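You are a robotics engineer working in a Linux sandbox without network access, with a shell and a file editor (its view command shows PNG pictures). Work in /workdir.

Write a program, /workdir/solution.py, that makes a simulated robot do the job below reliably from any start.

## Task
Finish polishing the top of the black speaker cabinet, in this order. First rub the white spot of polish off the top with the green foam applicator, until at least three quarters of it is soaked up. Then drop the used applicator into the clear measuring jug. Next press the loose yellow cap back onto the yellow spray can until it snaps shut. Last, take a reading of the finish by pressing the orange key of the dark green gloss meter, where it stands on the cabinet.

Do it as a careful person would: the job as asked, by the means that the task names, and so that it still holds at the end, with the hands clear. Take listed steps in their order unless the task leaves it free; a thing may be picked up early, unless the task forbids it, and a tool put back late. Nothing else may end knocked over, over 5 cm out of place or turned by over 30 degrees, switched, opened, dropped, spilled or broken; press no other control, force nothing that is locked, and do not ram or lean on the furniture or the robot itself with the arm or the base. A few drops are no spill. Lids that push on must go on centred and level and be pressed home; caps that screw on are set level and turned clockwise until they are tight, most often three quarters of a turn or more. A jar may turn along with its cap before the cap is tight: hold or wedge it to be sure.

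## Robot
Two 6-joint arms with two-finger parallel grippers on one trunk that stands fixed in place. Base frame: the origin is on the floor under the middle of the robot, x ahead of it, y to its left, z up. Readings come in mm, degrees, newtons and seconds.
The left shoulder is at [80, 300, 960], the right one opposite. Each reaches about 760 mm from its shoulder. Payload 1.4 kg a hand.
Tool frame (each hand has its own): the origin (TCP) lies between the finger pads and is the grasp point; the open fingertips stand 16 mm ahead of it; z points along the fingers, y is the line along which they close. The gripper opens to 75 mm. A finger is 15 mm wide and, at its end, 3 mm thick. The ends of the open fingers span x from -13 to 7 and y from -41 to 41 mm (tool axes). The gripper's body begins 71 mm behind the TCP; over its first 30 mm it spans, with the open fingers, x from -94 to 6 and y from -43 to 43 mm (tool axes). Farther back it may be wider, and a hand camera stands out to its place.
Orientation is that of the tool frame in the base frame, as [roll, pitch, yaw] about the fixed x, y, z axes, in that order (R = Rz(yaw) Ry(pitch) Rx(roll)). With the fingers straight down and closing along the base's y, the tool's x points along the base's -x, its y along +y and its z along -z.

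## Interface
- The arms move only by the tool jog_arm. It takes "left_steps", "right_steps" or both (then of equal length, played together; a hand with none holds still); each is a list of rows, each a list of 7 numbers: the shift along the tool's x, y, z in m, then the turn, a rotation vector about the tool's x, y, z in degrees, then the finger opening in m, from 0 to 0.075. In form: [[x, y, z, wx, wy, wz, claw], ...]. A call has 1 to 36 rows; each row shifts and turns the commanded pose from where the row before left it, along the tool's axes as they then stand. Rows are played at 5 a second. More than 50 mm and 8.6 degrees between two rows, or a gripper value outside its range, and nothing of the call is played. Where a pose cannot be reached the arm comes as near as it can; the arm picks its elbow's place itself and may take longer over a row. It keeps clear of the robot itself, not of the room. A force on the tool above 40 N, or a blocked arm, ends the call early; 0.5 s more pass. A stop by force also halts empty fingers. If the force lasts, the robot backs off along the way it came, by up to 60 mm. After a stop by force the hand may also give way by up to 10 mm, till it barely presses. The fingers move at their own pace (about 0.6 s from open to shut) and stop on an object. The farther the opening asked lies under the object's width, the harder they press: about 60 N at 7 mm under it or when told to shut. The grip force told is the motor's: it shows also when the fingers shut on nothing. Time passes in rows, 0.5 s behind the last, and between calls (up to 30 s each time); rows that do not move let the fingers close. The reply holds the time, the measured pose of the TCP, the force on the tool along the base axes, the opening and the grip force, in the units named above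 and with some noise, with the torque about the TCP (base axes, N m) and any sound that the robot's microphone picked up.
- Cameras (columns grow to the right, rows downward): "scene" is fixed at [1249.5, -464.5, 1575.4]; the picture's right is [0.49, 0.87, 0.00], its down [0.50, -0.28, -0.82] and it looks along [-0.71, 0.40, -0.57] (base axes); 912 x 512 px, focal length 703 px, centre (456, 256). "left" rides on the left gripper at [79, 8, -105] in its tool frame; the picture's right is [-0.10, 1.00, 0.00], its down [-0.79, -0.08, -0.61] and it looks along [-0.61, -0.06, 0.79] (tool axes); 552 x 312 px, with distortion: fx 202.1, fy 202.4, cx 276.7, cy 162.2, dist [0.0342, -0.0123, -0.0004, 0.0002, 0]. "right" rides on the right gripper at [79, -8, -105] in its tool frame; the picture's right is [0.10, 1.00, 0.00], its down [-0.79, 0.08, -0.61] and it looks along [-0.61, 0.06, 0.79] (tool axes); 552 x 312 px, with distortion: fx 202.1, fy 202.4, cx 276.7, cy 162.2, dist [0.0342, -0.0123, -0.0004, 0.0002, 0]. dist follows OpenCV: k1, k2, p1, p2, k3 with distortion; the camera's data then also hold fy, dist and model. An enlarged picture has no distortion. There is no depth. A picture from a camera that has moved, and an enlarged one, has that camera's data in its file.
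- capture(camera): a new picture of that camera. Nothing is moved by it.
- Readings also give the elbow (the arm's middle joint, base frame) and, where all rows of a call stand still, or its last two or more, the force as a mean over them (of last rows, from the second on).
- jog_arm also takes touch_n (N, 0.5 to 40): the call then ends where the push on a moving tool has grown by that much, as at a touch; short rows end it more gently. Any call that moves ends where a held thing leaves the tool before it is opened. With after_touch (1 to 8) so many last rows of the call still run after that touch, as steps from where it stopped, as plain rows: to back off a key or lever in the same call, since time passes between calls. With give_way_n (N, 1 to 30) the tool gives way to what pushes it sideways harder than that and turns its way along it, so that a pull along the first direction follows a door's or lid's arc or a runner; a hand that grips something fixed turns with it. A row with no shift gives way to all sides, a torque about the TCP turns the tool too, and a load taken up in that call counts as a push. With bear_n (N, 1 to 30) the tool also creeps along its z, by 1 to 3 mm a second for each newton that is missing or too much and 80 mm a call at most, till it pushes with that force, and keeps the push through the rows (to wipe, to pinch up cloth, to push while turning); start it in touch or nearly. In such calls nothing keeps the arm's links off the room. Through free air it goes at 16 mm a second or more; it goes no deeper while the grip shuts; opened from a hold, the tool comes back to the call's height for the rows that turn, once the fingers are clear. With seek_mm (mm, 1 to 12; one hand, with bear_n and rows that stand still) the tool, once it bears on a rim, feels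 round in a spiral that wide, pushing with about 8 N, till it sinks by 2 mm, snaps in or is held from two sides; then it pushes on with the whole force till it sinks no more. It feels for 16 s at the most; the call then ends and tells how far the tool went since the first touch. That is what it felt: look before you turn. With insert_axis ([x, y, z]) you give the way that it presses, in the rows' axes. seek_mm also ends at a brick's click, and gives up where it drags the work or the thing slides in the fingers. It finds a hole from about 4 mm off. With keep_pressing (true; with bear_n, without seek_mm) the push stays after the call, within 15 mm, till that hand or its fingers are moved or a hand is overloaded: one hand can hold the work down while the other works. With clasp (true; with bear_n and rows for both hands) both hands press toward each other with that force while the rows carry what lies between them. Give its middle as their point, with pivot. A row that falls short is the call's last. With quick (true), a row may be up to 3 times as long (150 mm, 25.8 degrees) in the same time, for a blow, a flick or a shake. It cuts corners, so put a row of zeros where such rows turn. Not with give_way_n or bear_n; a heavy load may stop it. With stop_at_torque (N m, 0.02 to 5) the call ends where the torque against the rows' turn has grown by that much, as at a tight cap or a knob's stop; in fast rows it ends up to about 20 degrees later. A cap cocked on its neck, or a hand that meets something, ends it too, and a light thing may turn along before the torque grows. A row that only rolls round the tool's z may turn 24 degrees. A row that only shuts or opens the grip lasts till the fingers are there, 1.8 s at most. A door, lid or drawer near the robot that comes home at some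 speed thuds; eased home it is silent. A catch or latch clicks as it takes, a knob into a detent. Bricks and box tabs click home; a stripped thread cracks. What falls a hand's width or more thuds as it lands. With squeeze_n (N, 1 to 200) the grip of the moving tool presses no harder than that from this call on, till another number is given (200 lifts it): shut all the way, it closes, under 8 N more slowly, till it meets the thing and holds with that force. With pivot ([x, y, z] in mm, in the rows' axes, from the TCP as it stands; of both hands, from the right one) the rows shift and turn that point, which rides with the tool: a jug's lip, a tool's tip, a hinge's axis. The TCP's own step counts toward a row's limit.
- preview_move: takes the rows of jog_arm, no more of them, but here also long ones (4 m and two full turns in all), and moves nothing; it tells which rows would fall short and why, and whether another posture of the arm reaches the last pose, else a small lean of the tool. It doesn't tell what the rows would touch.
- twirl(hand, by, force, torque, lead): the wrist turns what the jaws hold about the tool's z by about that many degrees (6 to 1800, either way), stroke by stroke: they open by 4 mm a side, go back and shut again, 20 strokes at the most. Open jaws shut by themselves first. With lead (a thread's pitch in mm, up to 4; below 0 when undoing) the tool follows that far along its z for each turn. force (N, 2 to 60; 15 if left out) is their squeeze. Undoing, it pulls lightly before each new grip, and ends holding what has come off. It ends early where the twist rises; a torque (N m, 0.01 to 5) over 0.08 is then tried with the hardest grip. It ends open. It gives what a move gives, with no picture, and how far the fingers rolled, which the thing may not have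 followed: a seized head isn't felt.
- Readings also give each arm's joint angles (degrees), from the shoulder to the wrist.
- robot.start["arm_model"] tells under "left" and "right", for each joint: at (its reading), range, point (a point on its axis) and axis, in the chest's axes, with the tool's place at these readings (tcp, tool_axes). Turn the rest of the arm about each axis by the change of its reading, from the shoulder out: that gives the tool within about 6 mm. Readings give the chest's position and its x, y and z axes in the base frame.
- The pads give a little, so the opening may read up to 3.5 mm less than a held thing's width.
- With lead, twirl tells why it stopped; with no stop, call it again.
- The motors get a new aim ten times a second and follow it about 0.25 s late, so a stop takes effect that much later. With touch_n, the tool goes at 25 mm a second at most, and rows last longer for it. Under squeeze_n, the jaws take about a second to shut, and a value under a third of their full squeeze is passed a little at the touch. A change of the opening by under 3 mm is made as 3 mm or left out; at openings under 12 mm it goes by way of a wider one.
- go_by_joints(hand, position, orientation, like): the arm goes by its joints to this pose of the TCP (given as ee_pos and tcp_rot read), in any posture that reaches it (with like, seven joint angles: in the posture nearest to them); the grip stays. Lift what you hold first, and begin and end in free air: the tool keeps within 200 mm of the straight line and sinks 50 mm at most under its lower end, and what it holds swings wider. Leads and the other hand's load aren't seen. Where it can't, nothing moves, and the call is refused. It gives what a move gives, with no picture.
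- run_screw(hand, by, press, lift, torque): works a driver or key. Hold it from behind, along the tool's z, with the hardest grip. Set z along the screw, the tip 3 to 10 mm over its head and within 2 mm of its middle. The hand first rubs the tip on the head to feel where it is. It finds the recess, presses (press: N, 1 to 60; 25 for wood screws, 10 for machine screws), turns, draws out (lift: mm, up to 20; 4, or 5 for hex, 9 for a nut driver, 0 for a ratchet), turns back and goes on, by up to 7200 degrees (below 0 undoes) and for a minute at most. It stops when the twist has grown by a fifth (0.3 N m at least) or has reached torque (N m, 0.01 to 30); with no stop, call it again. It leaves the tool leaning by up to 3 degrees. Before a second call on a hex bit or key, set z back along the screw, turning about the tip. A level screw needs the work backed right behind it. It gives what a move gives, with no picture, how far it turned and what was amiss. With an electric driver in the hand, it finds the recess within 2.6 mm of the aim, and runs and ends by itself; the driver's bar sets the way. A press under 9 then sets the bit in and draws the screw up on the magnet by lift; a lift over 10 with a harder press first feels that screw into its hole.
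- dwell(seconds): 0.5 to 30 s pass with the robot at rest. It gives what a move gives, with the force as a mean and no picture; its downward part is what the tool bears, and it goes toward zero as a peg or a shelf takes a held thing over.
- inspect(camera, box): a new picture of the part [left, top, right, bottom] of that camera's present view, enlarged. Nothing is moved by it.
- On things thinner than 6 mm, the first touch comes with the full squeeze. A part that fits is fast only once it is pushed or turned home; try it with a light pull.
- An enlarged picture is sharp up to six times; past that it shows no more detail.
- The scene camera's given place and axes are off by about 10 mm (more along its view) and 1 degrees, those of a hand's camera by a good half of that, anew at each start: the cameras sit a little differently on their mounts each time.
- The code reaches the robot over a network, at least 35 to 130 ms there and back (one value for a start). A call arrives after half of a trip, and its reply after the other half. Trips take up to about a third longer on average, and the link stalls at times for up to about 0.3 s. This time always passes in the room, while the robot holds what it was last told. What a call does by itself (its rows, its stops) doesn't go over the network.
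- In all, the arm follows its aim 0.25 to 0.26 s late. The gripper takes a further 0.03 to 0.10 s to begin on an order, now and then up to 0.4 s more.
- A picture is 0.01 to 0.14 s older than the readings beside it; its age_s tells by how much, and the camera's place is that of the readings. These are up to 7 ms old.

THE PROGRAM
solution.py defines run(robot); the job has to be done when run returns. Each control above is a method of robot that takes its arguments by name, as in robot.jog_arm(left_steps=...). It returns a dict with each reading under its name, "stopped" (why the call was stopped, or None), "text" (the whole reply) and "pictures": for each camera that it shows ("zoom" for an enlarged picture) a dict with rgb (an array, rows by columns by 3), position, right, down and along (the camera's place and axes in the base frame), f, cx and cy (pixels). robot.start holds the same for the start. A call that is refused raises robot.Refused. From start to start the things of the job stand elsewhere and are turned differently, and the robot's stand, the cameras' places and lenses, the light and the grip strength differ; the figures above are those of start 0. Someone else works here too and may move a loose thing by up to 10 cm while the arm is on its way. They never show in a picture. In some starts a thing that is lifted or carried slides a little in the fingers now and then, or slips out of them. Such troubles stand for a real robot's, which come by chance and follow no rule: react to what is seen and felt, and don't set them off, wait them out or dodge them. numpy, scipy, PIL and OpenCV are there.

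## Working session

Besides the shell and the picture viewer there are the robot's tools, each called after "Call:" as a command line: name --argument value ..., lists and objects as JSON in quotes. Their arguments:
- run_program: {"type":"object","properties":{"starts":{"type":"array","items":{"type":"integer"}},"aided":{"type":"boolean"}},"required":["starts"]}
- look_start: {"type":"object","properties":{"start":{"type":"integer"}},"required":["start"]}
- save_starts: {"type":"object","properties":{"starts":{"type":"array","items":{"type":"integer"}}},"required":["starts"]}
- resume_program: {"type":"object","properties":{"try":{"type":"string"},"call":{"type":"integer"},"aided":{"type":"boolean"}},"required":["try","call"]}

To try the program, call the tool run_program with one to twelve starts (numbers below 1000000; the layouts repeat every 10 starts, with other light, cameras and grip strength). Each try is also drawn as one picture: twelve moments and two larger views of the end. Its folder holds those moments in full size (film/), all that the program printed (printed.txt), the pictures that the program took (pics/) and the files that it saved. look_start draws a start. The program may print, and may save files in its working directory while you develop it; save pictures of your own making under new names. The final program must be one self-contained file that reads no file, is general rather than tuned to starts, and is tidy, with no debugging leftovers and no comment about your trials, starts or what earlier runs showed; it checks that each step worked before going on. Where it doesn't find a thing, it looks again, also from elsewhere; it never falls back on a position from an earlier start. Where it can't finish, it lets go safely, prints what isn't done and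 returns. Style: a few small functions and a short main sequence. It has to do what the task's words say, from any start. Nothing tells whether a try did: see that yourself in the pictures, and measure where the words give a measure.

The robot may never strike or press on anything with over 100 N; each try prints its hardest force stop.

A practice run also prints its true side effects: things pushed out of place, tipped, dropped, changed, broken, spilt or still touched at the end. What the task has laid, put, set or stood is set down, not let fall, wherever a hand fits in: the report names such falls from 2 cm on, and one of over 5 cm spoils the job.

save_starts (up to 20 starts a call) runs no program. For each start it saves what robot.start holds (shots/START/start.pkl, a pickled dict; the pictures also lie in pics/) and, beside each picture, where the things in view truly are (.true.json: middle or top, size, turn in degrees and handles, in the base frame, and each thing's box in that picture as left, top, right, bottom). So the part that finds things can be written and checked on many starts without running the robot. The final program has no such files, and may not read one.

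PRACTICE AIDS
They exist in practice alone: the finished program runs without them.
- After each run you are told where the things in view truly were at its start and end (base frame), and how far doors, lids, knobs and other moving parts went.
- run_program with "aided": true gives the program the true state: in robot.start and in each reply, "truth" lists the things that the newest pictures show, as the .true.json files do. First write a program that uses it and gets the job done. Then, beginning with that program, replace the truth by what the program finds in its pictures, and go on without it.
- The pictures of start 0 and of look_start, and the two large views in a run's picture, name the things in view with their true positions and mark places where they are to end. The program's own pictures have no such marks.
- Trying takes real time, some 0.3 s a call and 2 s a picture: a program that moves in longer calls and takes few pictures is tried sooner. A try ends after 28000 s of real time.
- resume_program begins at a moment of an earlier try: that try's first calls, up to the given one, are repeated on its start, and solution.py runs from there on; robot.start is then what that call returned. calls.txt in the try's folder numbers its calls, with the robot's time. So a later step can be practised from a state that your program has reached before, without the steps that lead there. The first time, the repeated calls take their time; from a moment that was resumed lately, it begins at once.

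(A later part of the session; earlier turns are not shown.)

Call:
run_program --starts '[0]' --aided true

```text
start 0: the program ran to its end; ended at 43 s after 60 calls; force stops 0; side effects: none; picture: runs/002_start0/film.png
truly, at the start (base frame, mm): green foam applicator middle [546.0, 131.0, 767.0]; measuring jug middle [540.0, 265.0, 823.0], turned 90.0 degrees; furniture polish can middle [498.0, -219.0, 847.0], turned -78.0 degrees; orange meter key middle [573.0, -130.0, 816.0], slid to -0.0 (shut 0.0, open 3.0); masking disc middle [543.0, 378.0, 747.0], turned 127.0 degrees; masking disc middle [542.0, 171.0, 747.0], turned 90.0 degrees; lid middle [600.0, -240.0, 776.0], turned 90.0 degrees; gloss meter middle [540.0, -130.0, 781.0], turned 90.0 degrees; masked speaker cabinet middle [542.0, 255.0, 584.0], turned 90.0 degrees; masking disc middle [543.0, 584.0, 747.0], turned 164.0 degrees
truly, at the end (base frame, mm): green foam applicator middle [546.0, 131.0, 767.0]; measuring jug middle [540.0, 265.0, 823.0], turned 90.0 degrees; furniture polish can middle [498.0, -219.0, 847.0], turned -78.0 degrees; orange meter key middle [573.0, -130.0, 816.0], slid to -0.0 (shut 0.0, open 3.0); masking disc middle [543.0, 378.0, 747.0], turned 127.0 degrees; masking disc middle [542.0, 171.0, 747.0], turned 90.0 degrees; lid middle [600.0, -240.0, 776.0], turned 90.0 degrees; gloss meter middle [540.0, -130.0, 781.0], turned 90.0 degrees; masked speaker cabinet middle [542.0, 255.0, 584.0], turned 90.0 degrees; masking disc middle [543.0, 584.0, 747.0], turned 164.0 degrees
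truly, parts that move: orange meter key slides from 0 (shut) to 3 (open) mm: -0 at the start, -0 to -0 on the way, -0 at the end
, 992.8] [-179.6, -0.2, 179.9] [-1.6, 1.3, -1.2] 75.0 None []
38.4 [396.7, -301.3, 995.0] [-179.6, -0.1, 179.9] [-5.2, -0.3, -3.5] 75.0 None []
39.2 [396.8, -301.3, 997.0] [-179.6, 0.1, 179.9] [-4.0, -0.5, -2.3] 75.0 None []
40.0 [397.1, -301.1, 999.8] [-179.6, 0.2, 179.9] [-4.5, 0.3, -0.9] 75.0 None []
40.8 [395.7, -301.3, 1004.3] [-179.6, 0.0, 179.9] [-3.9, 0.0, -4.8] 75.0 None []
{'stopped': None, 'text': 'right hand would fall short: row 1 (row 1: joint 4 at its end (1 is at the shoulder); short by 288.0 mm and 0.0 degrees; no clear posture reaches the last pose from here)', 'right hand would fall short': 'row 1 (row 1: joint 4 at its end (1 is at the shoulder); short by 288.0 mm and 0.0 degrees; no clear posture reaches the last pose from here)', 'truth': [{'name': 'green foam applicator', 'centre': [546.0, 131.0, 767.0], 'corners': [[500.0, 159.0, 754.0], [503.0, 99.0, 768.0], [592.0, 103.0, 780.0], [589.0, 163.0, 754.0]], 'top_z': 782.0}, {'name': 'measuring jug', 'centre': [540.0, 265.0, 823.0], 'size': [173.0, 120.0, 145.0], 'yaw': 90.0, 'tilt': 0, 'foot_top_z': [751.0, 896.0], 'handles': [[540.0, 345.0, 830.0]]}, {'name': 'furniture polish can', 'centre': [498.0, -219.0, 847.0], 'size': [57.0, 57.0, 195.0], 'yaw': -78.0, 'tilt': 0, 'foot_top_z': [750.0, 945.0]}, {'name': 'orange meter key', 'centre': [573.0, -130.0, 816.0], 'handles': [[573.0, -130.0, 819.0]], 'moves': 'slides', 'axis': [0.0, 0.0, -1.0], 'now': -0.0, 'shut_open': [0.0, 3.0]}, {'name': 'masking disc', 'centre': [543.0, 378.0, 747.0], 'size': [189.0, 189.0, 7.0], 'yaw': 127.0, 'tilt': 0, 'foot_top_z': [744.0, 751.0]}, {'name': 'masking disc', 'centre': [542.0, 171.0, 747.0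], 'size': [189.0, 189.0, 7.0], 'yaw': 90.0, 'tilt': 0, 'foot_top_z': [744.0, 751.0]}, {'name': 'lid', 'centre': [600.0, -240.0, 776.0], 'size': [57.0, 57.0, 52.0], 'yaw': 90.0, 'tilt': 0, 'foot_top_z': [750.0, 802.0]}, {'name': 'gloss meter', 'centre': [540.0, -130.0, 781.0], 'size': [46.0, 120.0, 62.0], 'yaw': 90.0, 'tilt': 0, 'foot_top_z': [750.0, 812.0]}, {'name': 'masked speaker cabinet', 'centre': [542.0, 255.0, 584.0], 'size': [1090.0, 215.0, 333.0], 'yaw': 90.0, 'tilt': 0, 'foot_top_z': [417.0, 750.0]}, {'name': 'masking disc', 'centre': [543.0, 584.0, 747.0], 'size': [189.0, 189.0, 7.0], 'yaw': 164.0, 'tilt': 0, 'foot_top_z': [744.0, 751.0]}], 'pictures': {}}
taken dict_keys(['stopped', 'text', 'taken', 'truth', 'pictures'])
42.3 [395.8, -301.4, 1004.3] [-179.6, 0.1, 179.9] [-3.0, -0.3, -1.4] 0.0 None []
```

```bash
cd /workdir && ls -R runs/002_start0 | head -50; cut -c1-400 runs/002_start0/printed.txt | head -120; head -12 runs/002_start0/calls.txt
```

```text
runs/002_start0:
calls.txt
film
film.png
pics
printed.txt
solution.py

runs/002_start0/film:
00_0s.png
01_6s.png
02_6s.png
03_11s.png
04_17s.png
05_23s.png
06_23s.png
07_29s.png
08_34s.png
09_40s.png
10_40s.png
11_43s.png

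runs/002_start0/pics:
000_left.json
000_left.png
000_right.json
000_right.png
000_scene.json
000_scene.png
001_zoom.json
001_zoom.png
002_zoom.json
002_zoom.png
003_zoom.json
003_zoom.png
004_zoom.json
004_zoom.png
005_zoom.json
005_zoom.png
006_zoom.json
006_zoom.png
007_zoom.json
007_zoom.png
064_right.json
064_right.png
066_right.json
066_right.png
067_zoom.json
067_zoom.png
/workdir/runs/002_start0 3.13.15 (main, Aug  5 2026, 12:25:43) [GCC 15.3.0] True ['Refused', 'start']
[{'name': 'green foam applicator', 'centre': [546.0, 131.0, 767.0], 'corners': [[500.0, 159.0, 754.0], [503.0, 99.0, 768.0], [592.0, 103.0, 780.0], [589.0, 163.0, 754.0]], 'top_z': 782.0}, {'name': 'measuring jug', 'centre': [540.0, 265.0, 823.0], 'size': [173.0, 120.0, 145.0], 'yaw': 90.0, 'tilt': 0, 'foot_top_z': [751.0, 896.0], 'handles': [[540.0, 345.0, 830.0]]}, {'name': 'furniture polish can
{'position': array([1249.5, -464.5, 1575.4]), 'right': array([0.4924, 0.8704, 0.    ]), 'down': array([ 0.4988, -0.2822, -0.8195]), 'along': array([-0.7133,  0.4035, -0.5731]), 'f': 2667.5, 'cx': 1047.6, 'cy': 98.6, 'age_s': 0.074, 'rgb': (512, 912, 3)} ['stopped', 'text', '3.79 times; it has an f, cx and cy of its own', 'truth', 'pictures']
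{'position': array([1249.5, -464.5, 1575.4]), 'right': array([0.4924, 0.8704, 0.    ]), 'down': array([ 0.4988, -0.2822, -0.8195]), 'along': array([-0.7133,  0.4035, -0.5731]), 'f': 4220.1, 'cx': 756.0, 'cy': -143.0, 'age_s': 0.07, 'rgb': (512, 912, 3)} ['stopped', 'text', '6.00 times; it has an f, cx and cy of its own', 'truth', 'pictures']
{'position': array([1249.5, -464.5, 1575.4]), 'right': array([0.4924, 0.8704, 0.    ]), 'down': array([ 0.4988, -0.2822, -0.8195]), 'along': array([-0.7133,  0.4035, -0.5731]), 'f': 4220.1, 'cx': 756.0, 'cy': -743.0, 'age_s': 0.067, 'rgb': (512, 912, 3)} ['stopped', 'text', '6.00 times; it has an f, cx and cy of its own', 'truth', 'pictures']
{'position': array([1249.5, -464.5, 1575.4]), 'right': array([0.4924, 0.8704, 0.    ]), 'down': array([ 0.4988, -0.2822, -0.8195]), 'along': array([-0.7133,  0.4035, -0.5731]), 'f': 2250.7, 'cx': -36.8, 'cy': 131.2, 'age_s': 0.11, 'rgb': (512, 912, 3)} ['stopped', 'text', '3.20 times; it has an f, cx and cy of its own', 'truth', 'pictures']
{'position': array([1249.5, -464.5, 1575.4]), 'right': array([0.4924, 0.8704, 0.    ]), 'down': array([ 0.4988, -0.2822, -0.8195]), 'along': array([-0.7133,  0.4035, -0.5731]), 'f': 7127.3, 'cx': 60.8, 'cy': -848.5, 'age_s': 0.117, 'rgb': (512, 912, 3)} ['stopped', 'text', '10.13 times; it has an f, cx and cy of its own', 'truth', 'pictures']
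{'position': array([1249.5, -464.5, 1575.4]), 'right': array([0.4924, 0.8704, 0.    ]), 'down': array([ 0.4988, -0.2822, -0.8195]), 'along': array([-0.7133,  0.4035, -0.5731]), 'f': 2572.3, 'cx': -180.3, 'cy': 607.1, 'age_s': 0.123, 'rgb': (512, 912, 3)} ['stopped', 'text', '3.66 times; it has an f, cx and cy of its own', 'truth', 'pictures']
3.66 times; it has an f, cx and cy of its own
{'position': array([ 317.2, -309.6,  989.5]), 'right': array([-0.0989,  0.9951, -0.0055]), 'down': array([0.7877, 0.0817, 0.6106]), 'along': array([ 0.608 ,  0.056 , -0.7919]), 'f': 409.5, 'cx': 277.4, 'cy': 169.4, 'age_s': 0.034, 'rgb': (315, 552, 3)}
1.7 [396.5, -303.4, 884.4] [-179.6, -0.1, -180.0] [-0.4, -0.4, 0.1] 75.0 None []
2.5 [396.5, -303.4, 884.4] [-179.6, -0.1, -180.0] [0.8, -0.5, 0.0] 75.0 None []
3.3 [396.5, -303.4, 884.4] [-179.6, -0.1, -180.0] [0.8, -1.2, 0.4] 75.0 None []
4.8 [397.4, -302.3, 1004.7] [-179.6, 0.1, 180.0] [-5.2, -0.9, -2.9] 75.0 None []
clock: 4.8
left_ee_pos: [397.5, 297.1, 885.5]
left_tcp_rot: [-179.6, 0.2, 179.4]
left_wrist_force: [1.2, -0.4, -0.5]
left_wrist_torque: [0.0, -0.05, 0.0]
left_gripper_width: 75.0
left_finger_force: 0.0
left_joint angles: [0.3, 26.7, 0.0, 93.2, 60.0, 89.6, -0.3]
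left_elbow: [198.1, 299.1, 1195.8]
right_ee_pos: [397.4, -302.3, 1004.7]
right_tcp_rot: [-179.6, 0.1, 180.0]
right_wrist_force: [-5.2, -0.9, -2.9]
right_wrist_torque: [-0.01, -0.04, 0.03]
right_gripper_width: 75.0
right_finger_force: 0.0
right_joint angles: [-0.2, 25.3, 0.0, 67.9, 86.7, 90.4, -0.2]
right_elbow: [193.1, -300.0, 1198.9]
right joints allow a turn about the tool's z of: [120.0, -120.0]
chest position: [0.1, -0.1, 960.0]
chest axes: [[1.0, 0.0, 0.0], [0.0, 1.0, 0.0], [0.0, 0.0, 1.0]]
5.6 [397.2, -302.4, 1005.0] [-179.6, 0.1, 180.0] [-4.5, 0.0, -2.4] 75.0 None []
6.4 [397.2, -302.4, 1005.0] [-179.6, 0.1, 180.0] [-5.3, -0.8, -1.9] 75.0 None []
7.2 [397.4, -301.7, 1005.1] [-179.6, 0.2, 180.0] [1.8, -1.2, 1.9] 75.0 None []
8.1 [397.3, -301.9, 1005.0] [-179.6, 0.1, 180.0] [-3.6, 0.2, -2.0] 75.0 None []
8.9 [397.3, -301.2, 1005.0] [-179.6, 0.1, -179.9] [-1.2, 0.0, -0.6] 75.0 None []
9.7 [397.3, -300.7, 1005.0] [-179.6, 0.1, -179.9] [-1.1, -0.6, -1.2] 75.0 None []
10.5 [397.2, -297.6, 1004.7] [-179.6, 0.2, -179.9] [1.9, -0.1, 1.2] 75.0 None []
11.3 [397.3, -295.4, 1004.8] [-179.6, 0.1, -179.8] [-0.8, -1.4, -1.6] 75.0 None []
12.2 [396.4, -290.3, 1004.9] [-179.6, 0.0, -179.8] [-3.1, -0.6, -2.1] 75.0 None []
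13.0 [396.5, -290.5, 1004.9] [-179.6, 0.0, -179.8] [-0.6, -0.5, -0.2] 75.0 None []
13.8 [396.6, -291.2, 1004.9] [-179.6, 0.0, -179.9] [-2.9, -1.4, -2.1] 75.0 None []
14.7 [396.4, -291.8, 1005.1] [-179.6, 0.0, 180.0] [-1.1, 0.0, -1.2] 75.0 None []
15.5 [396.4, -292.1, 1005.1] [-179.6, 0.0, 179.9] [-2.7, 1.3, -0.6] 75.0 None []
16.3 [396.7, -294.3, 1004.9] [-179.6, 0.0, 179.9] [-0.5, 0.2, 0.2] 75.0 None []
17.1 [396.5, -296.3, 1005.1] [-179.6, 0.0, 179.9] [-2.0, 0.8, -0.8] 75.0 None []
17.9 [396.6, -300.2, 1005.3] [-179.6, 0.0, 179.9] [-3.1, 0.2, -1.2] 75.0 None []
18.7 [396.5, -300.9, 1004.7] [-179.6, 0.0, 179.9] [2.6, 1.0, 1.8] 75.0 None []
19.6 [395.6, -300.7, 1003.7] [-179.6, -0.3, 179.9] [3.0, 0.3, 1.9] 75.0 None []
20.4 [394.7, -300.8, 1002.5] [-179.6, -0.6, 179.9] [4.2, 0.8, 0.7] 75.0 None []
21.2 [393.7, -300.6, 1002.0] [-179.6, -0.7, 179.9] [4.9, 0.1, 2.7] 75.0 None []
22.0 [391.2, -300.7, 1002.2] [-179.6, -0.7, 179.9] [5.9, 0.7, 2.1] 75.0 None []
22.8 [389.9, -300.8, 1001.9] [-179.6, -0.7, 179.9] [4.9, -0.1, 1.3] 75.0 None []
23.6 [384.5, -301.0, 1002.0] [-179.6, -0.7, 179.9] [4.1, 0.5, 1.9] 75.0 None []
24.5 [384.4, -300.8, 1002.0] [-179.6, -0.8, 179.9] [-0.2, 0.4, -1.8] 75.0 None []
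25.3 [384.6, -301.0, 1001.9] [-179.6, -0.8, 179.9] [-0.5, 1.0, -1.0] 75.0 None []
26.1 [384.8, -301.0, 1002.3] [-179.6, -0.7, 179.9] [-1.7, -0.1, -1.8] 75.0 None []
26.9 [385.5, -301.2, 1003.0] [-179.6, -0.5, 179.9] [-2.5, 0.8, -1.9] 75.0 None []
27.7 [388.1, -301.1, 1005.4] [-179.6, 0.1, 179.9] [-5.1, 0.4, -2.9] 75.0 None []
28.5 [390.3, -301.3, 1005.0] [-179.6, 0.1, 179.9] [-7.2, 1.7, -3.1] 75.0 None []
29.4 [395.0, -301.0, 1005.2] [-179.6, 0.2, 179.9] [-9.9, 0.6, -4.2] 75.0 None []
30.2 [396.4, -301.3, 1005.4] [-179.6, 0.3, 179.9] [-5.0, 0.6, -2.3] 75.0 None []
31.0 [396.8, -301.4, 1005.3] [-179.6, 0.4, 179.9] [-0.4, 0.8, 0.0] 75.0 None []
31.8 [397.3, -301.4, 1005.1] [-179.6, 0.5, 179.9] [0.6, 0.3, 1.5] 75.0 None []
32.6 [396.9, -301.3, 1003.4] [-179.6, 0.3, 179.9] [0.7, 0.1, 2.2] 75.0 None []
33.5 [396.2, -301.3, 1000.5] [-179.6, 0.1, 179.9] [1.3, 0.0, 1.5] 75.0 None []
34.3 [396.8, -301.5, 998.6] [-179.6, 0.1, 179.9] [1.1, 0.1, 1.6] 75.0 None []
35.1 [396.5, -301.4, 992.6] [-179.6, -0.1, 179.9] [3.2, 0.1, 2.0] 75.0 None []
35.9 [396.4, -301.7, 992.6] [-179.6, -0.2, 179.9] [0.1, 1.7, 0.1] 75.0 None []
36.7 [396.1, -301.7, 992.7] [-179.6, -0.2, 179.9] [-2.6, 1.1, -0.7] 75.0 None []
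37.5 [396.1, -301.7, 992.8] [-179.6, -0.2, 179.9] [-1.6, 1.3, -1.2] 75.0 None []
38.4 [396.7, -301.3, 995.0] [-179.6, -0.1, 179.9] [-5.2, -0.3, -3.5] 75.0 None []
39.2 [396.8, -301.3, 997.0] [-179.6, 0.1, 179.9] [-4.0, -0.5, -2.3] 75.0 None []
40.0 [397.1, -301.1, 999.8] [-179.6, 0.2, 179.9] [-4.5, 0.3, -0.9] 75.0 None []
40.8 [395.7, -301.3, 1004.3] [-179.6, 0.0, 179.9] [-3.9, 0.0, -4.8] 75.0 None []
{'stopped': None, 'text': 'right hand would fall short: row 1 (row 1: joint 4 at its end (1 is at the shoulder); short by 288.0 mm and 0.0 degrees; no clear posture reaches the last pose from here)', 'right hand would fall short': 'row 1 (row 1: joint 4 at its end (1 is at the shoulder); short by 288.0 mm and 0.0 degrees; no clear posture reaches the last pose from here)', 'truth': [{'name': 'gree
taken dict_keys(['stopped', 'text', 'taken', 'truth', 'pictures'])
42.3 [395.8, -301.4, 1004.3] [-179.6, 0.1, 179.9] [-3.0, -0.3, -1.4] 0.0 None []
1 0.1 s inspect
2 0.2 s inspect
3 0.3 s inspect
4 0.5 s inspect
5 0.6 s inspect
6 0.7 s inspect
7 0.9 s inspect
8 1.7 s jog_arm
9 2.5 s jog_arm
10 3.3 s jog_arm
11 4.8 s jog_arm
12 5.6 s jog_arm
```

View /workdir/runs/002_start0/film.png

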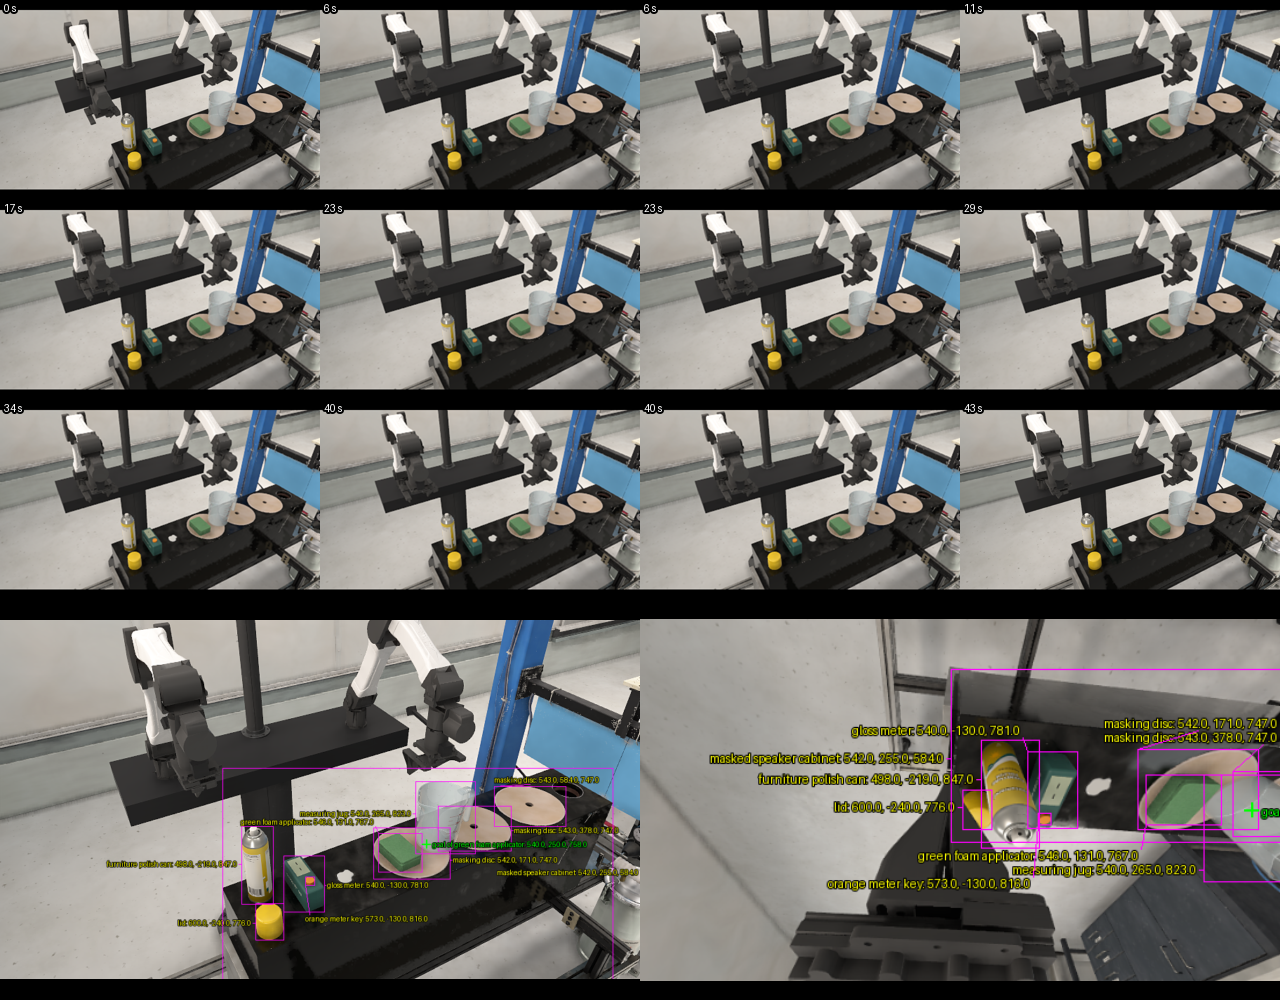

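```bash
cd /workdir && python3 -c "
import cv2,numpy as np
d='runs/002_start0/pics/'
ims=[cv2.imread(d+f'00{i}_zoom.png') for i in (1,2,3,4,5,6)]
cv2.imwrite('dev/a.png',np.vstack([np.hstack(ims[0:2]),np.hstack(ims[2:4]),np.hstack(ims[4:6])]))
ims=[cv2.imread(d+n)[:312] for n in ('064_right.png','066_right.png','007_zoom.png','067_zoom.png')]
cv2.imwrite('dev/b.png',cv2.resize(np.vstack([np.hstack(ims[0:2]),np.hstack(ims[2:4])]),None,fx=1.5,fy=1.5))
"
```

```text
(no output)
```

View /workdir/dev/a.png

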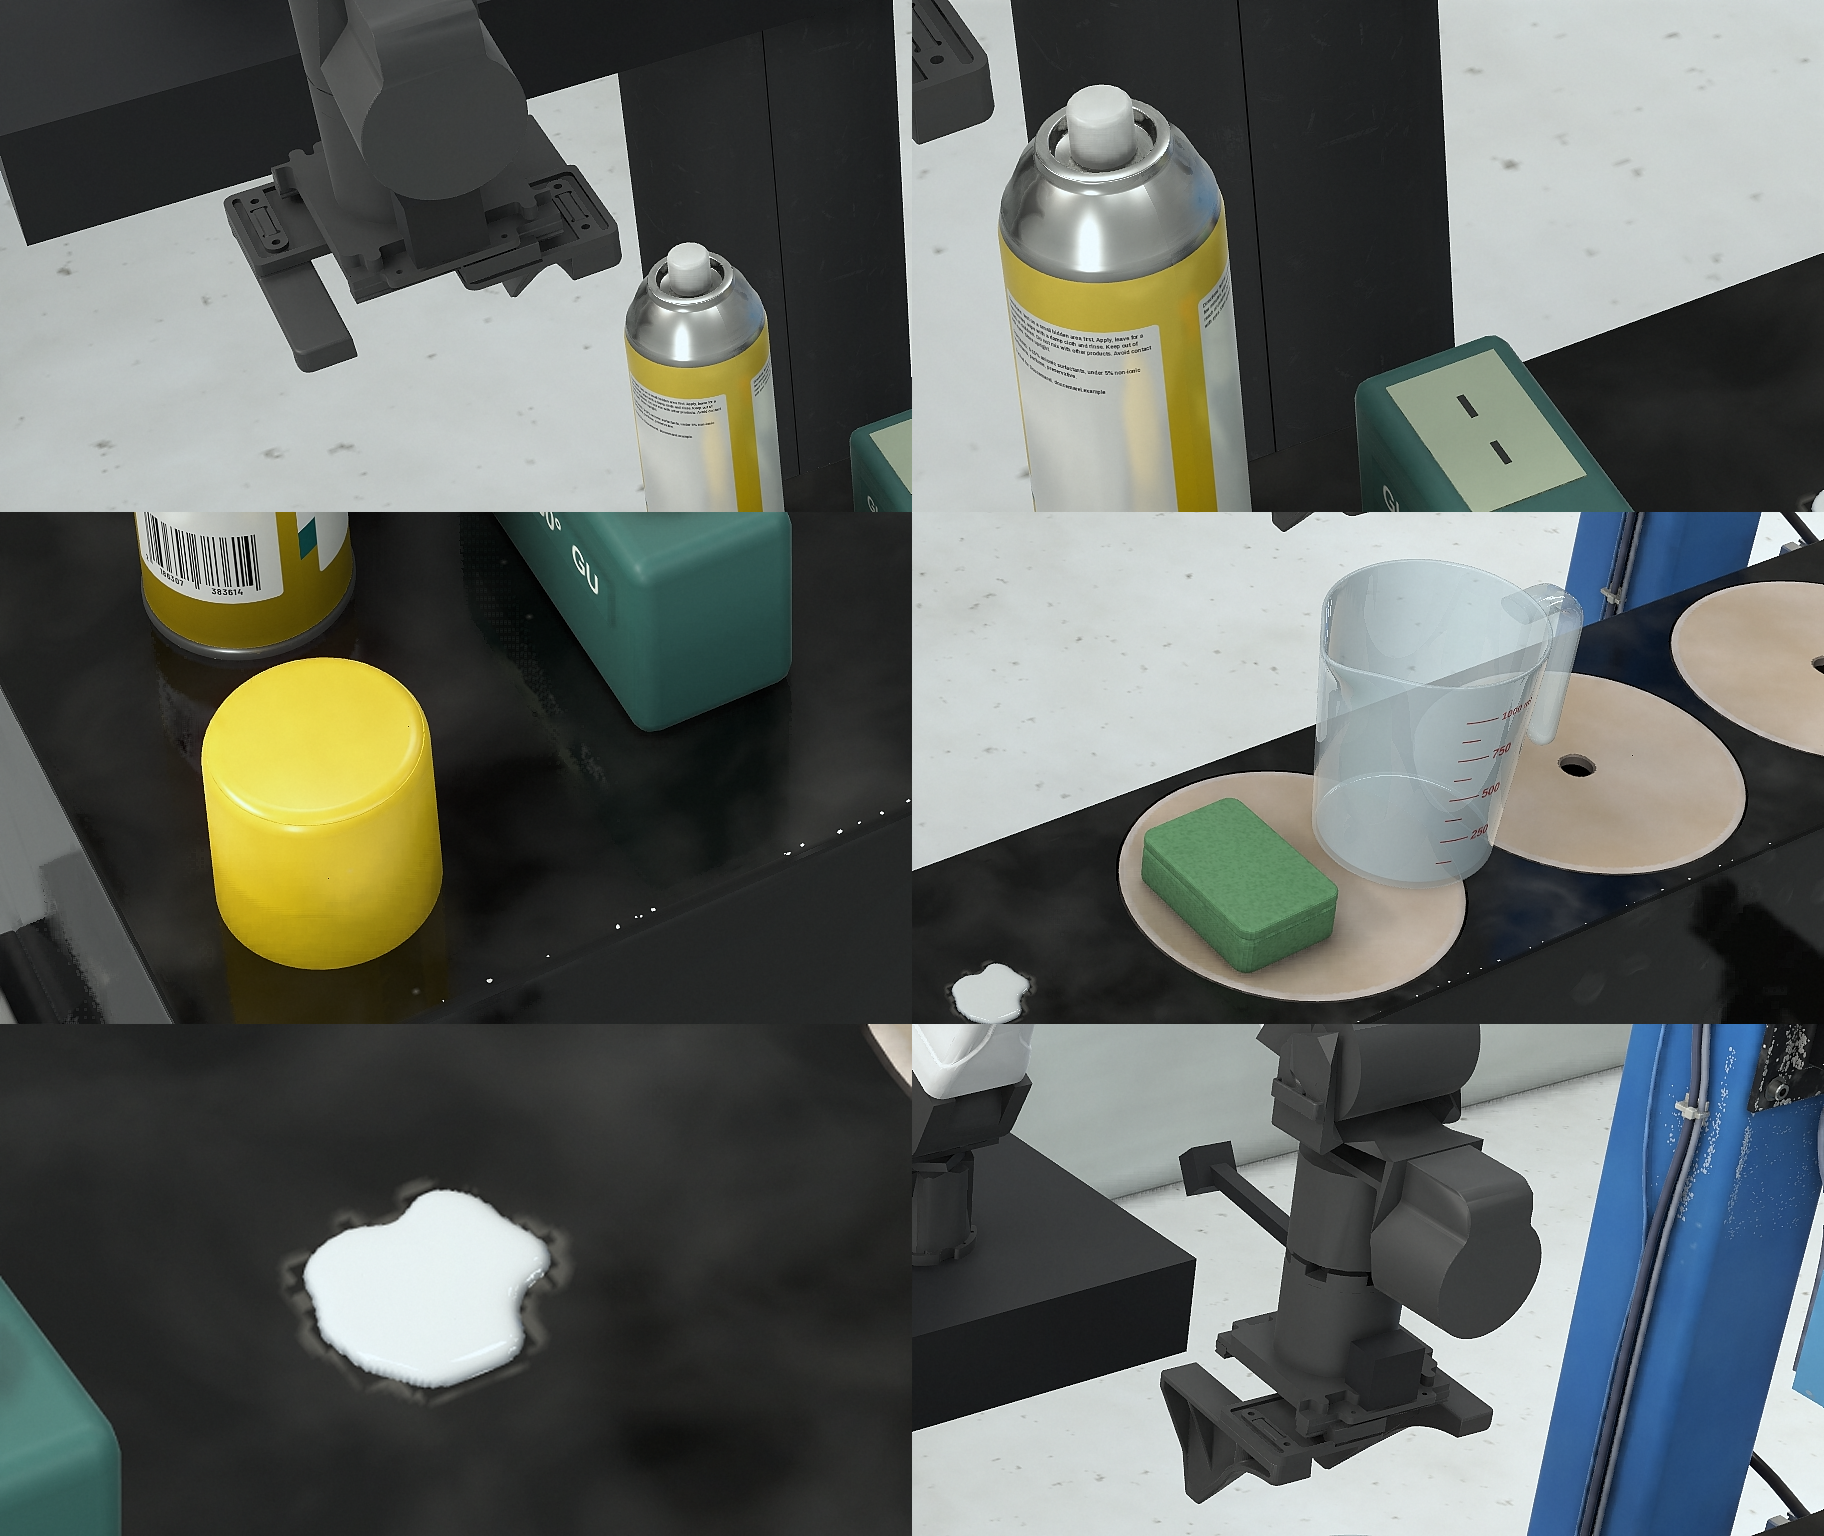

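View /workdir/dev/b.png

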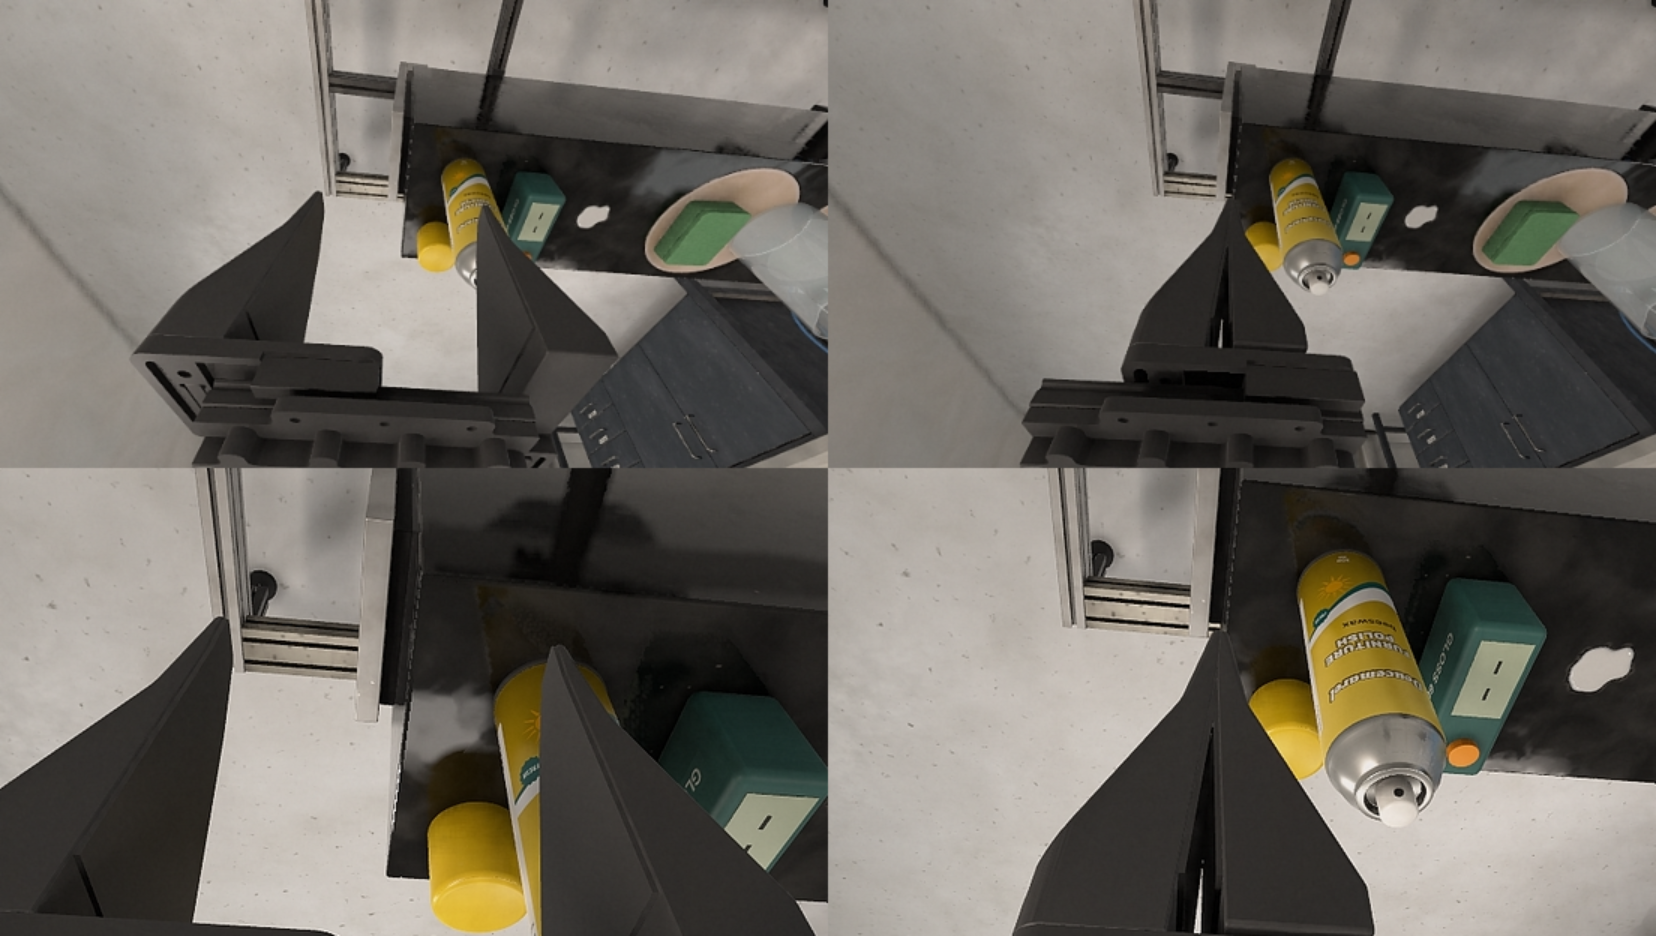

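```bash
cd /workdir && cat > dev/kin.py <<'E'
import numpy as np
from scipy.spatial.transform import Rotation as Rot
def rv(v): return Rot.from_rotvec(v).as_matrix()
def down_pose(az,tilt,roll=0):
    return Rot.from_euler('z',az,degrees=True).as_matrix()@Rot.from_euler('y',-tilt,degrees=True).as_matrix()@np.diag([-1.,1,-1])@Rot.from_euler('z',roll,degrees=True).as_matrix()
class Kin:
    def __init__(s,m,chest=(0,0,960)):
        k=[0,1,3,4,5,6]
        s.at=np.array(m['at'])[k]; s.rng=np.array(m['range'])[k]; s.pt=np.array(m['point'])[k]+chest
        s.ax=np.array(m['axis'])[k]; s.ax/=np.linalg.norm(s.ax,axis=1)[:,None]
        s.tcp=np.array(m['tcp'])+chest; s.R=Rot.from_matrix(np.array(m['tool_axes']).T).as_matrix()
    def fk(s,q):
        R=np.eye(3); t=np.zeros(3); P=[];A=[]
        for a,p,d in zip(s.ax,s.pt,np.radians(q-s.at)):
            P.append(R@p+t);A.append(R@a)
            Q=rv(a*d); t=t+R@(p-Q@p); R=R@Q
        return R@s.tcp+t,R@s.R,np.array(P),np.array(A)
    def ik(s,p,R,q=None):
        q=s.at.copy() if q is None else q.copy()
        for i in range(40):
            p0,R0,P,A=s.fk(q)
            e=np.r_[p-p0,200*Rot.from_matrix(R@R0.T).as_rotvec()]
            if np.linalg.norm(e)<.3: break
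            J=np.vstack([np.cross(A,p0-P).T,200*A.T])
            dq=np.degrees(np.linalg.solve(J.T@J+100*np.eye(6),J.T@e))
            q=np.clip(q+dq*min(1,25/np.abs(dq).max()),s.rng[:,0],s.rng[:,1])
        return q,np.linalg.norm(e)
E
python3 -c "
import sys; sys.path.insert(0,'dev')
from kin import *
import pickle
s=pickle.load(open('shots/0/start.pkl','rb'))
K={h:Kin(s['arm_model'][h]) for h in ('left','right')}
print(K['right'].fk(np.array([-0.2,25.3,67.9,86.7,90.4,-0.2]))[:2])
np.set_printoptions(precision=0,suppress=True)
for name,h,p,az in [('foam','left',(590,120,775),0),('spot','left',(590,-20,775),-30),('cap','right',(650,-240,790),0),('cap','right',(650,-140,790),-20),('can','right',(409,-261,1000),5),('can','right',(537,-201,1000),10),('key','right',(623,-80,830),0),('jug','left',(590,250,940),0)]:
    for t in (0,10,20,30,40,50):
        q,e=K[h].ik(np.array(p,float),down_pose(az,t))
        print(name,p,az,t,q,round(e,1))
"
```

```text
(array([ 397.12857402, -302.45972288, 1004.6021433 ]), array([[-9.99998546e-01,  4.19259246e-05,  1.70461659e-03],
       [ 3.01777967e-05,  9.99976254e-01, -6.89138911e-03],
       [-1.70486504e-03, -6.89132765e-03, -9.99974801e-01]]))
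foam (590, 120, 775) 0 0 [17. 90.  2. 85. 90. 18.] 59.3
foam (590, 120, 775) 0 10 [18. 89.  2. 78. 93. 18.] 26.1
foam (590, 120, 775) 0 20 [19. 71. 39. 51. 96. 18.] 0.2
foam (590, 120, 775) 0 30 [ 20.  59.  66.  27. 100.  18.] 0.0
foam (590, 120, 775) 0 40 [ 22.  53.  82.   7. 104.  17.] 0.0
foam (590, 120, 775) 0 50 [ 23.  50.  95. -12. 107.  15.] 0.0
spot (590, -20, 775) -30 0 [31. 90.  2. 82. 90.  1.] 110.1
spot (590, -20, 775) -30 10 [31. 90.  2. 74. 90.  1.] 74.8
spot (590, -20, 775) -30 20 [31. 88.  7. 63. 90.  1.] 40.5
spot (590, -20, 775) -30 30 [31. 85. 14. 51. 91.  1.] 1.9
spot (590, -20, 775) -30 40 [31. 65. 58. 17. 91.  1.] 0.2
spot (590, -20, 775) -30 50 [31. 60. 75. -5. 91.  1.] 0.0
cap (650, -240, 790) 0 0 [ 5. 89.  2. 84. 90.  5.] 89.8
cap (650, -240, 790) 0 10 [ 6. 88.  2. 77. 91.  6.] 54.9
cap (650, -240, 790) 0 20 [ 6. 88.  2. 69. 92.  6.] 20.0
cap (650, -240, 790) 0 30 [ 6. 67. 47. 36. 93.  5.] 0.0
cap (650, -240, 790) 0 40 [ 7. 57. 70. 13. 94.  5.] 0.0
cap (650, -240, 790) 0 50 [ 7. 53. 86. -8. 95.  4.] 0.2
cap (650, -140, 790) -20 0 [13. 89.  2. 84. 90. 33.] 98.6
cap (650, -140, 790) -20 10 [14. 88.  2. 78. 96. 34.] 69.5
cap (650, -140, 790) -20 20 [ 16.  88.   2.  71. 102.  34.] 40.7
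cap (650, -140, 790) -20 30 [ 18.  88.   4.  63. 108.  34.] 11.0
cap (650, -140, 790) -20 40 [ 20.  68.  47.  32. 114.  32.] 0.2
cap (650, -140, 790) -20 50 [ 21.  62.  66.  11. 120.  29.] 0.3
can (409, -261, 1000) 5 0 [ 6. 29. 64. 87. 90.  1.] 0.0
can (409, -261, 1000) 5 10 [ 6. 18. 78. 74. 90.  1.] 0.0
can (409, -261, 1000) 5 20 [ 6.  8. 91. 61. 90.  1.] 0.0
can (409, -261, 1000) 5 30 [  7.  -1. 103.  48.  91.   1.] 0.0
can (409, -261, 1000) 5 40 [  7.  -9. 115.  34.  91.   1.] 0.1
can (409, -261, 1000) 5 50 [  7. -17. 126.  21.  91.   1.] 0.2
can (537, -201, 1000) 10 0 [12. 65.  2. 88. 90.  2.] 74.9
can (537, -201, 1000) 10 10 [12. 64.  2. 88. 90.  2.] 35.9
can (537, -201, 1000) 10 20 [12. 48. 31. 81. 91.  2.] 0.1
can (537, -201, 1000) 10 30 [12. 31. 62. 56. 91.  2.] 0.1
can (537, -201, 1000) 10 40 [12. 21. 82. 38. 91.  2.] 0.1
can (537, -201, 1000) 10 50 [12. 13. 97. 20. 92.  1.] 0.2
key (623, -80, 830) 0 0 [20. 85.  2. 87. 90. 20.] 102.2
key (623, -80, 830) 0 10 [21. 84.  2. 80. 94. 21.] 69.5
key (623, -80, 830) 0 20 [22. 84.  2. 73. 97. 21.] 36.8
key (623, -80, 830) 0 30 [ 23.  79.  14.  59. 101.  20.] 1.1
key (623, -80, 830) 0 40 [ 24.  59.  57.  27. 105.  19.] 0.0
key (623, -80, 830) 0 50 [ 25.  52.  75.   5. 109.  17.] 0.1
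jug (590, 250, 940) 0 0 [ 5. 73.  2. 88. 90.  5.] 60.4
jug (590, 250, 940) 0 10 [ 5. 72.  2. 88. 91.  5.] 32.3
jug (590, 250, 940) 0 20 [ 6. 65. 14. 81. 92.  5.] 3.0
jug (590, 250, 940) 0 30 [ 6. 43. 57. 50. 93.  5.] 0.1
jug (590, 250, 940) 0 40 [ 6. 32. 78. 29. 94.  5.] 0.1
jug (590, 250, 940) 0 50 [ 7. 26. 94. 10. 95.  4.] 0.2
```

```bash
cd /workdir && cat > dev/mot.py <<'E'
import numpy as np, pickle
from kin import *
class Arm:
    def __init__(s,robot,side):
        s.robot=robot; s.side=side; s.r=robot.start; s.grip=.075
        if 'arm_model' in robot.start: s.kin=Kin(robot.start['arm_model'][side])
        s.grip=s.r[side+'_gripper_width']/1000 if s.r[side+'_finger_force']<1 else 0
    @property
    def p(s): return np.array(s.r[s.side+'_ee_pos'])
    @property
    def R(s): return Rot.from_euler('xyz',s.r[s.side+'_tcp_rot'],degrees=True).as_matrix()
    @property
    def F(s): return np.array(s.r[s.side+'_wrist_force'])
    def rows(s,way,step=30,turn=7):
        p,R=s.p,s.R; out=[]
        for p1,R1 in way:
            w=Rot.from_matrix(R.T@R1).as_rotvec(); d=np.asarray(p1)-p
            n=int(max(1,np.ceil(np.linalg.norm(d)/step),np.ceil(np.degrees(np.linalg.norm(w))/turn)))
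            for i in range(n):
                out.append([*(R.T@d/n/1000),*np.degrees(w/n),s.grip]); R=R@rv(w/n)
            p=np.asarray(p1,float)
        return [[float(x) for x in r] for r in out]
    def jog(s,rows,**k):
        for i in range(0,len(rows),36):
            s.r=s.robot.jog_arm(**{s.side+'_steps':rows[i:i+36]},**k)
            if s.r['stopped']: break
        return s.r
    def go(s,p,R=None,step=30,fix=0,**k):
        R=s.R if R is None else R
        s.jog(s.rows([(p,R)],step),**k)
        for i in range(fix):
            if s.r['stopped'] or np.linalg.norm(p-s.p)<1: break
            s.jog(s.rows([(p,R)],step),**k)
        return s.r
    def hold(s,g,n=1,**k):
        s.grip=g; return s.jog([[0,0,0,0,0,0,g]]*n,**k)
    def show(s,t=''):
        h=s.side;r=s.r
        extra=[l for l in r['text'].split('\n') if not l.startswith(('left_','right_','chest','clock','left joints','right joints'))]
        print(t,r['clock'],r[h+'_ee_pos'],r[h+'_tcp_rot'],'F',r[h+'_wrist_force'],'w',r[h+'_gripper_width'],r[h+'_finger_force'],r['stopped'],extra)
def proj(c,P):
    X=(np.asarray(P,float)-c['position'])@np.array([c['right'],c['down'],c['along']]).T
    return X[...,:2]/X[...,2:]*c['f']+[c['cx'],c['cy']]
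def thing(r,n): return [t for t in r['truth'] if n in t['name']][0]
def zoom(robot,cam,P,size):
    c=robot.start['pictures'].get(cam) if cam=='scene' and 'scene' in robot.start.get('pictures',{}) else None
    if c is None: c=robot.capture(camera=cam)['pictures'][cam]
    u,v=proj(c,P); H,W=c['rgb'].shape[:2]
    h=size*c['f']/np.dot(np.asarray(P)-c['position'],c['along'])/2; h=min(h,H/2); w=h*W/H
    u=np.clip(u,w,W-w); v=np.clip(v,h,H-h)
    return robot.inspect(camera=cam,box=[int(u-w),int(v-h),int(u+w),int(v+h)])['pictures']['zoom']
E
cat > solution.py <<'E'
import sys; sys.path.insert(0,'/workdir/dev')
from mot import *
def run(robot):
    S=robot.start; log=[]
    F=np.array(thing(S,'foam')['centre']); M=np.array(thing(S,'gloss')['centre']); C=np.array(thing(S,'can')['centre']); L=np.array(thing(S,'lid')['centre'])
    J=np.array(thing(S,'jug')['centre'])
    sc=[S['pictures']['scene']]+[zoom(robot,'scene',P,s) for P,s in ((C,260),((L+M)/2,200),(F,160),(J,240))]
    def snap(a):
        a.show()
        pic=robot.inspect(camera=a.side,box=[0,0,552,312])['pictures']['zoom']
        log.append(dict(side=a.side,pic=pic,r={k:v for k,v in a.r.items() if k not in('pictures',)}))
    l,r=Arm(robot,'left'),Arm(robot,'right')
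    snap(l); snap(r)
    l.go(l.p+[0,0,100],down_pose(0,20)); snap(l)
    l.go(np.r_[F[:2]+[-100,-20],980],down_pose(0,10)); snap(l)
    l.go(np.r_[F[:2]+[-90,-20],900],down_pose(0,20)); snap(l)
    l.go(F+[-70,-20,90],down_pose(0,40)); snap(l)
    l.go(F+[-40,-20,50],down_pose(0,40)); snap(l)
    l.go(F+[-60,-100,90],down_pose(-25,40)); snap(l)
    l.go(F+[-20,-130,50],down_pose(-25,40)); snap(l)
    l.go(F+[-60,-80,220],down_pose(-10,30)); snap(l)
    l.go(J+[-30,0,180],down_pose(0,30)); snap(l)
    l.go([400,300,1000],down_pose(0,20))
    r.go([380,-300,1000],down_pose(0,20)); snap(r)
    r.go(np.r_[C[:2]+[-50,0],1040],down_pose(10,20)); snap(r)
    r.go(np.r_[C[:2]+[-30,0],1030],down_pose(10,35)); snap(r)
    r.go(np.r_[C[:2],1000],down_pose(10,35)); snap(r)
    r.go(np.r_[C[:2],1000],down_pose(40,35)); snap(r)
    r.go(np.r_[L[:2]+[-60,-90],1020],down_pose(40,35)); snap(r)
    r.go(np.r_[L[:2]+[-50,-90],880],down_pose(45,35)); snap(r)
    pickle.dump(dict(truth=S['truth'],scene=sc,log=log,model=S['arm_model']),open('data.pkl','wb'))
E
```

```text
(no output)
```

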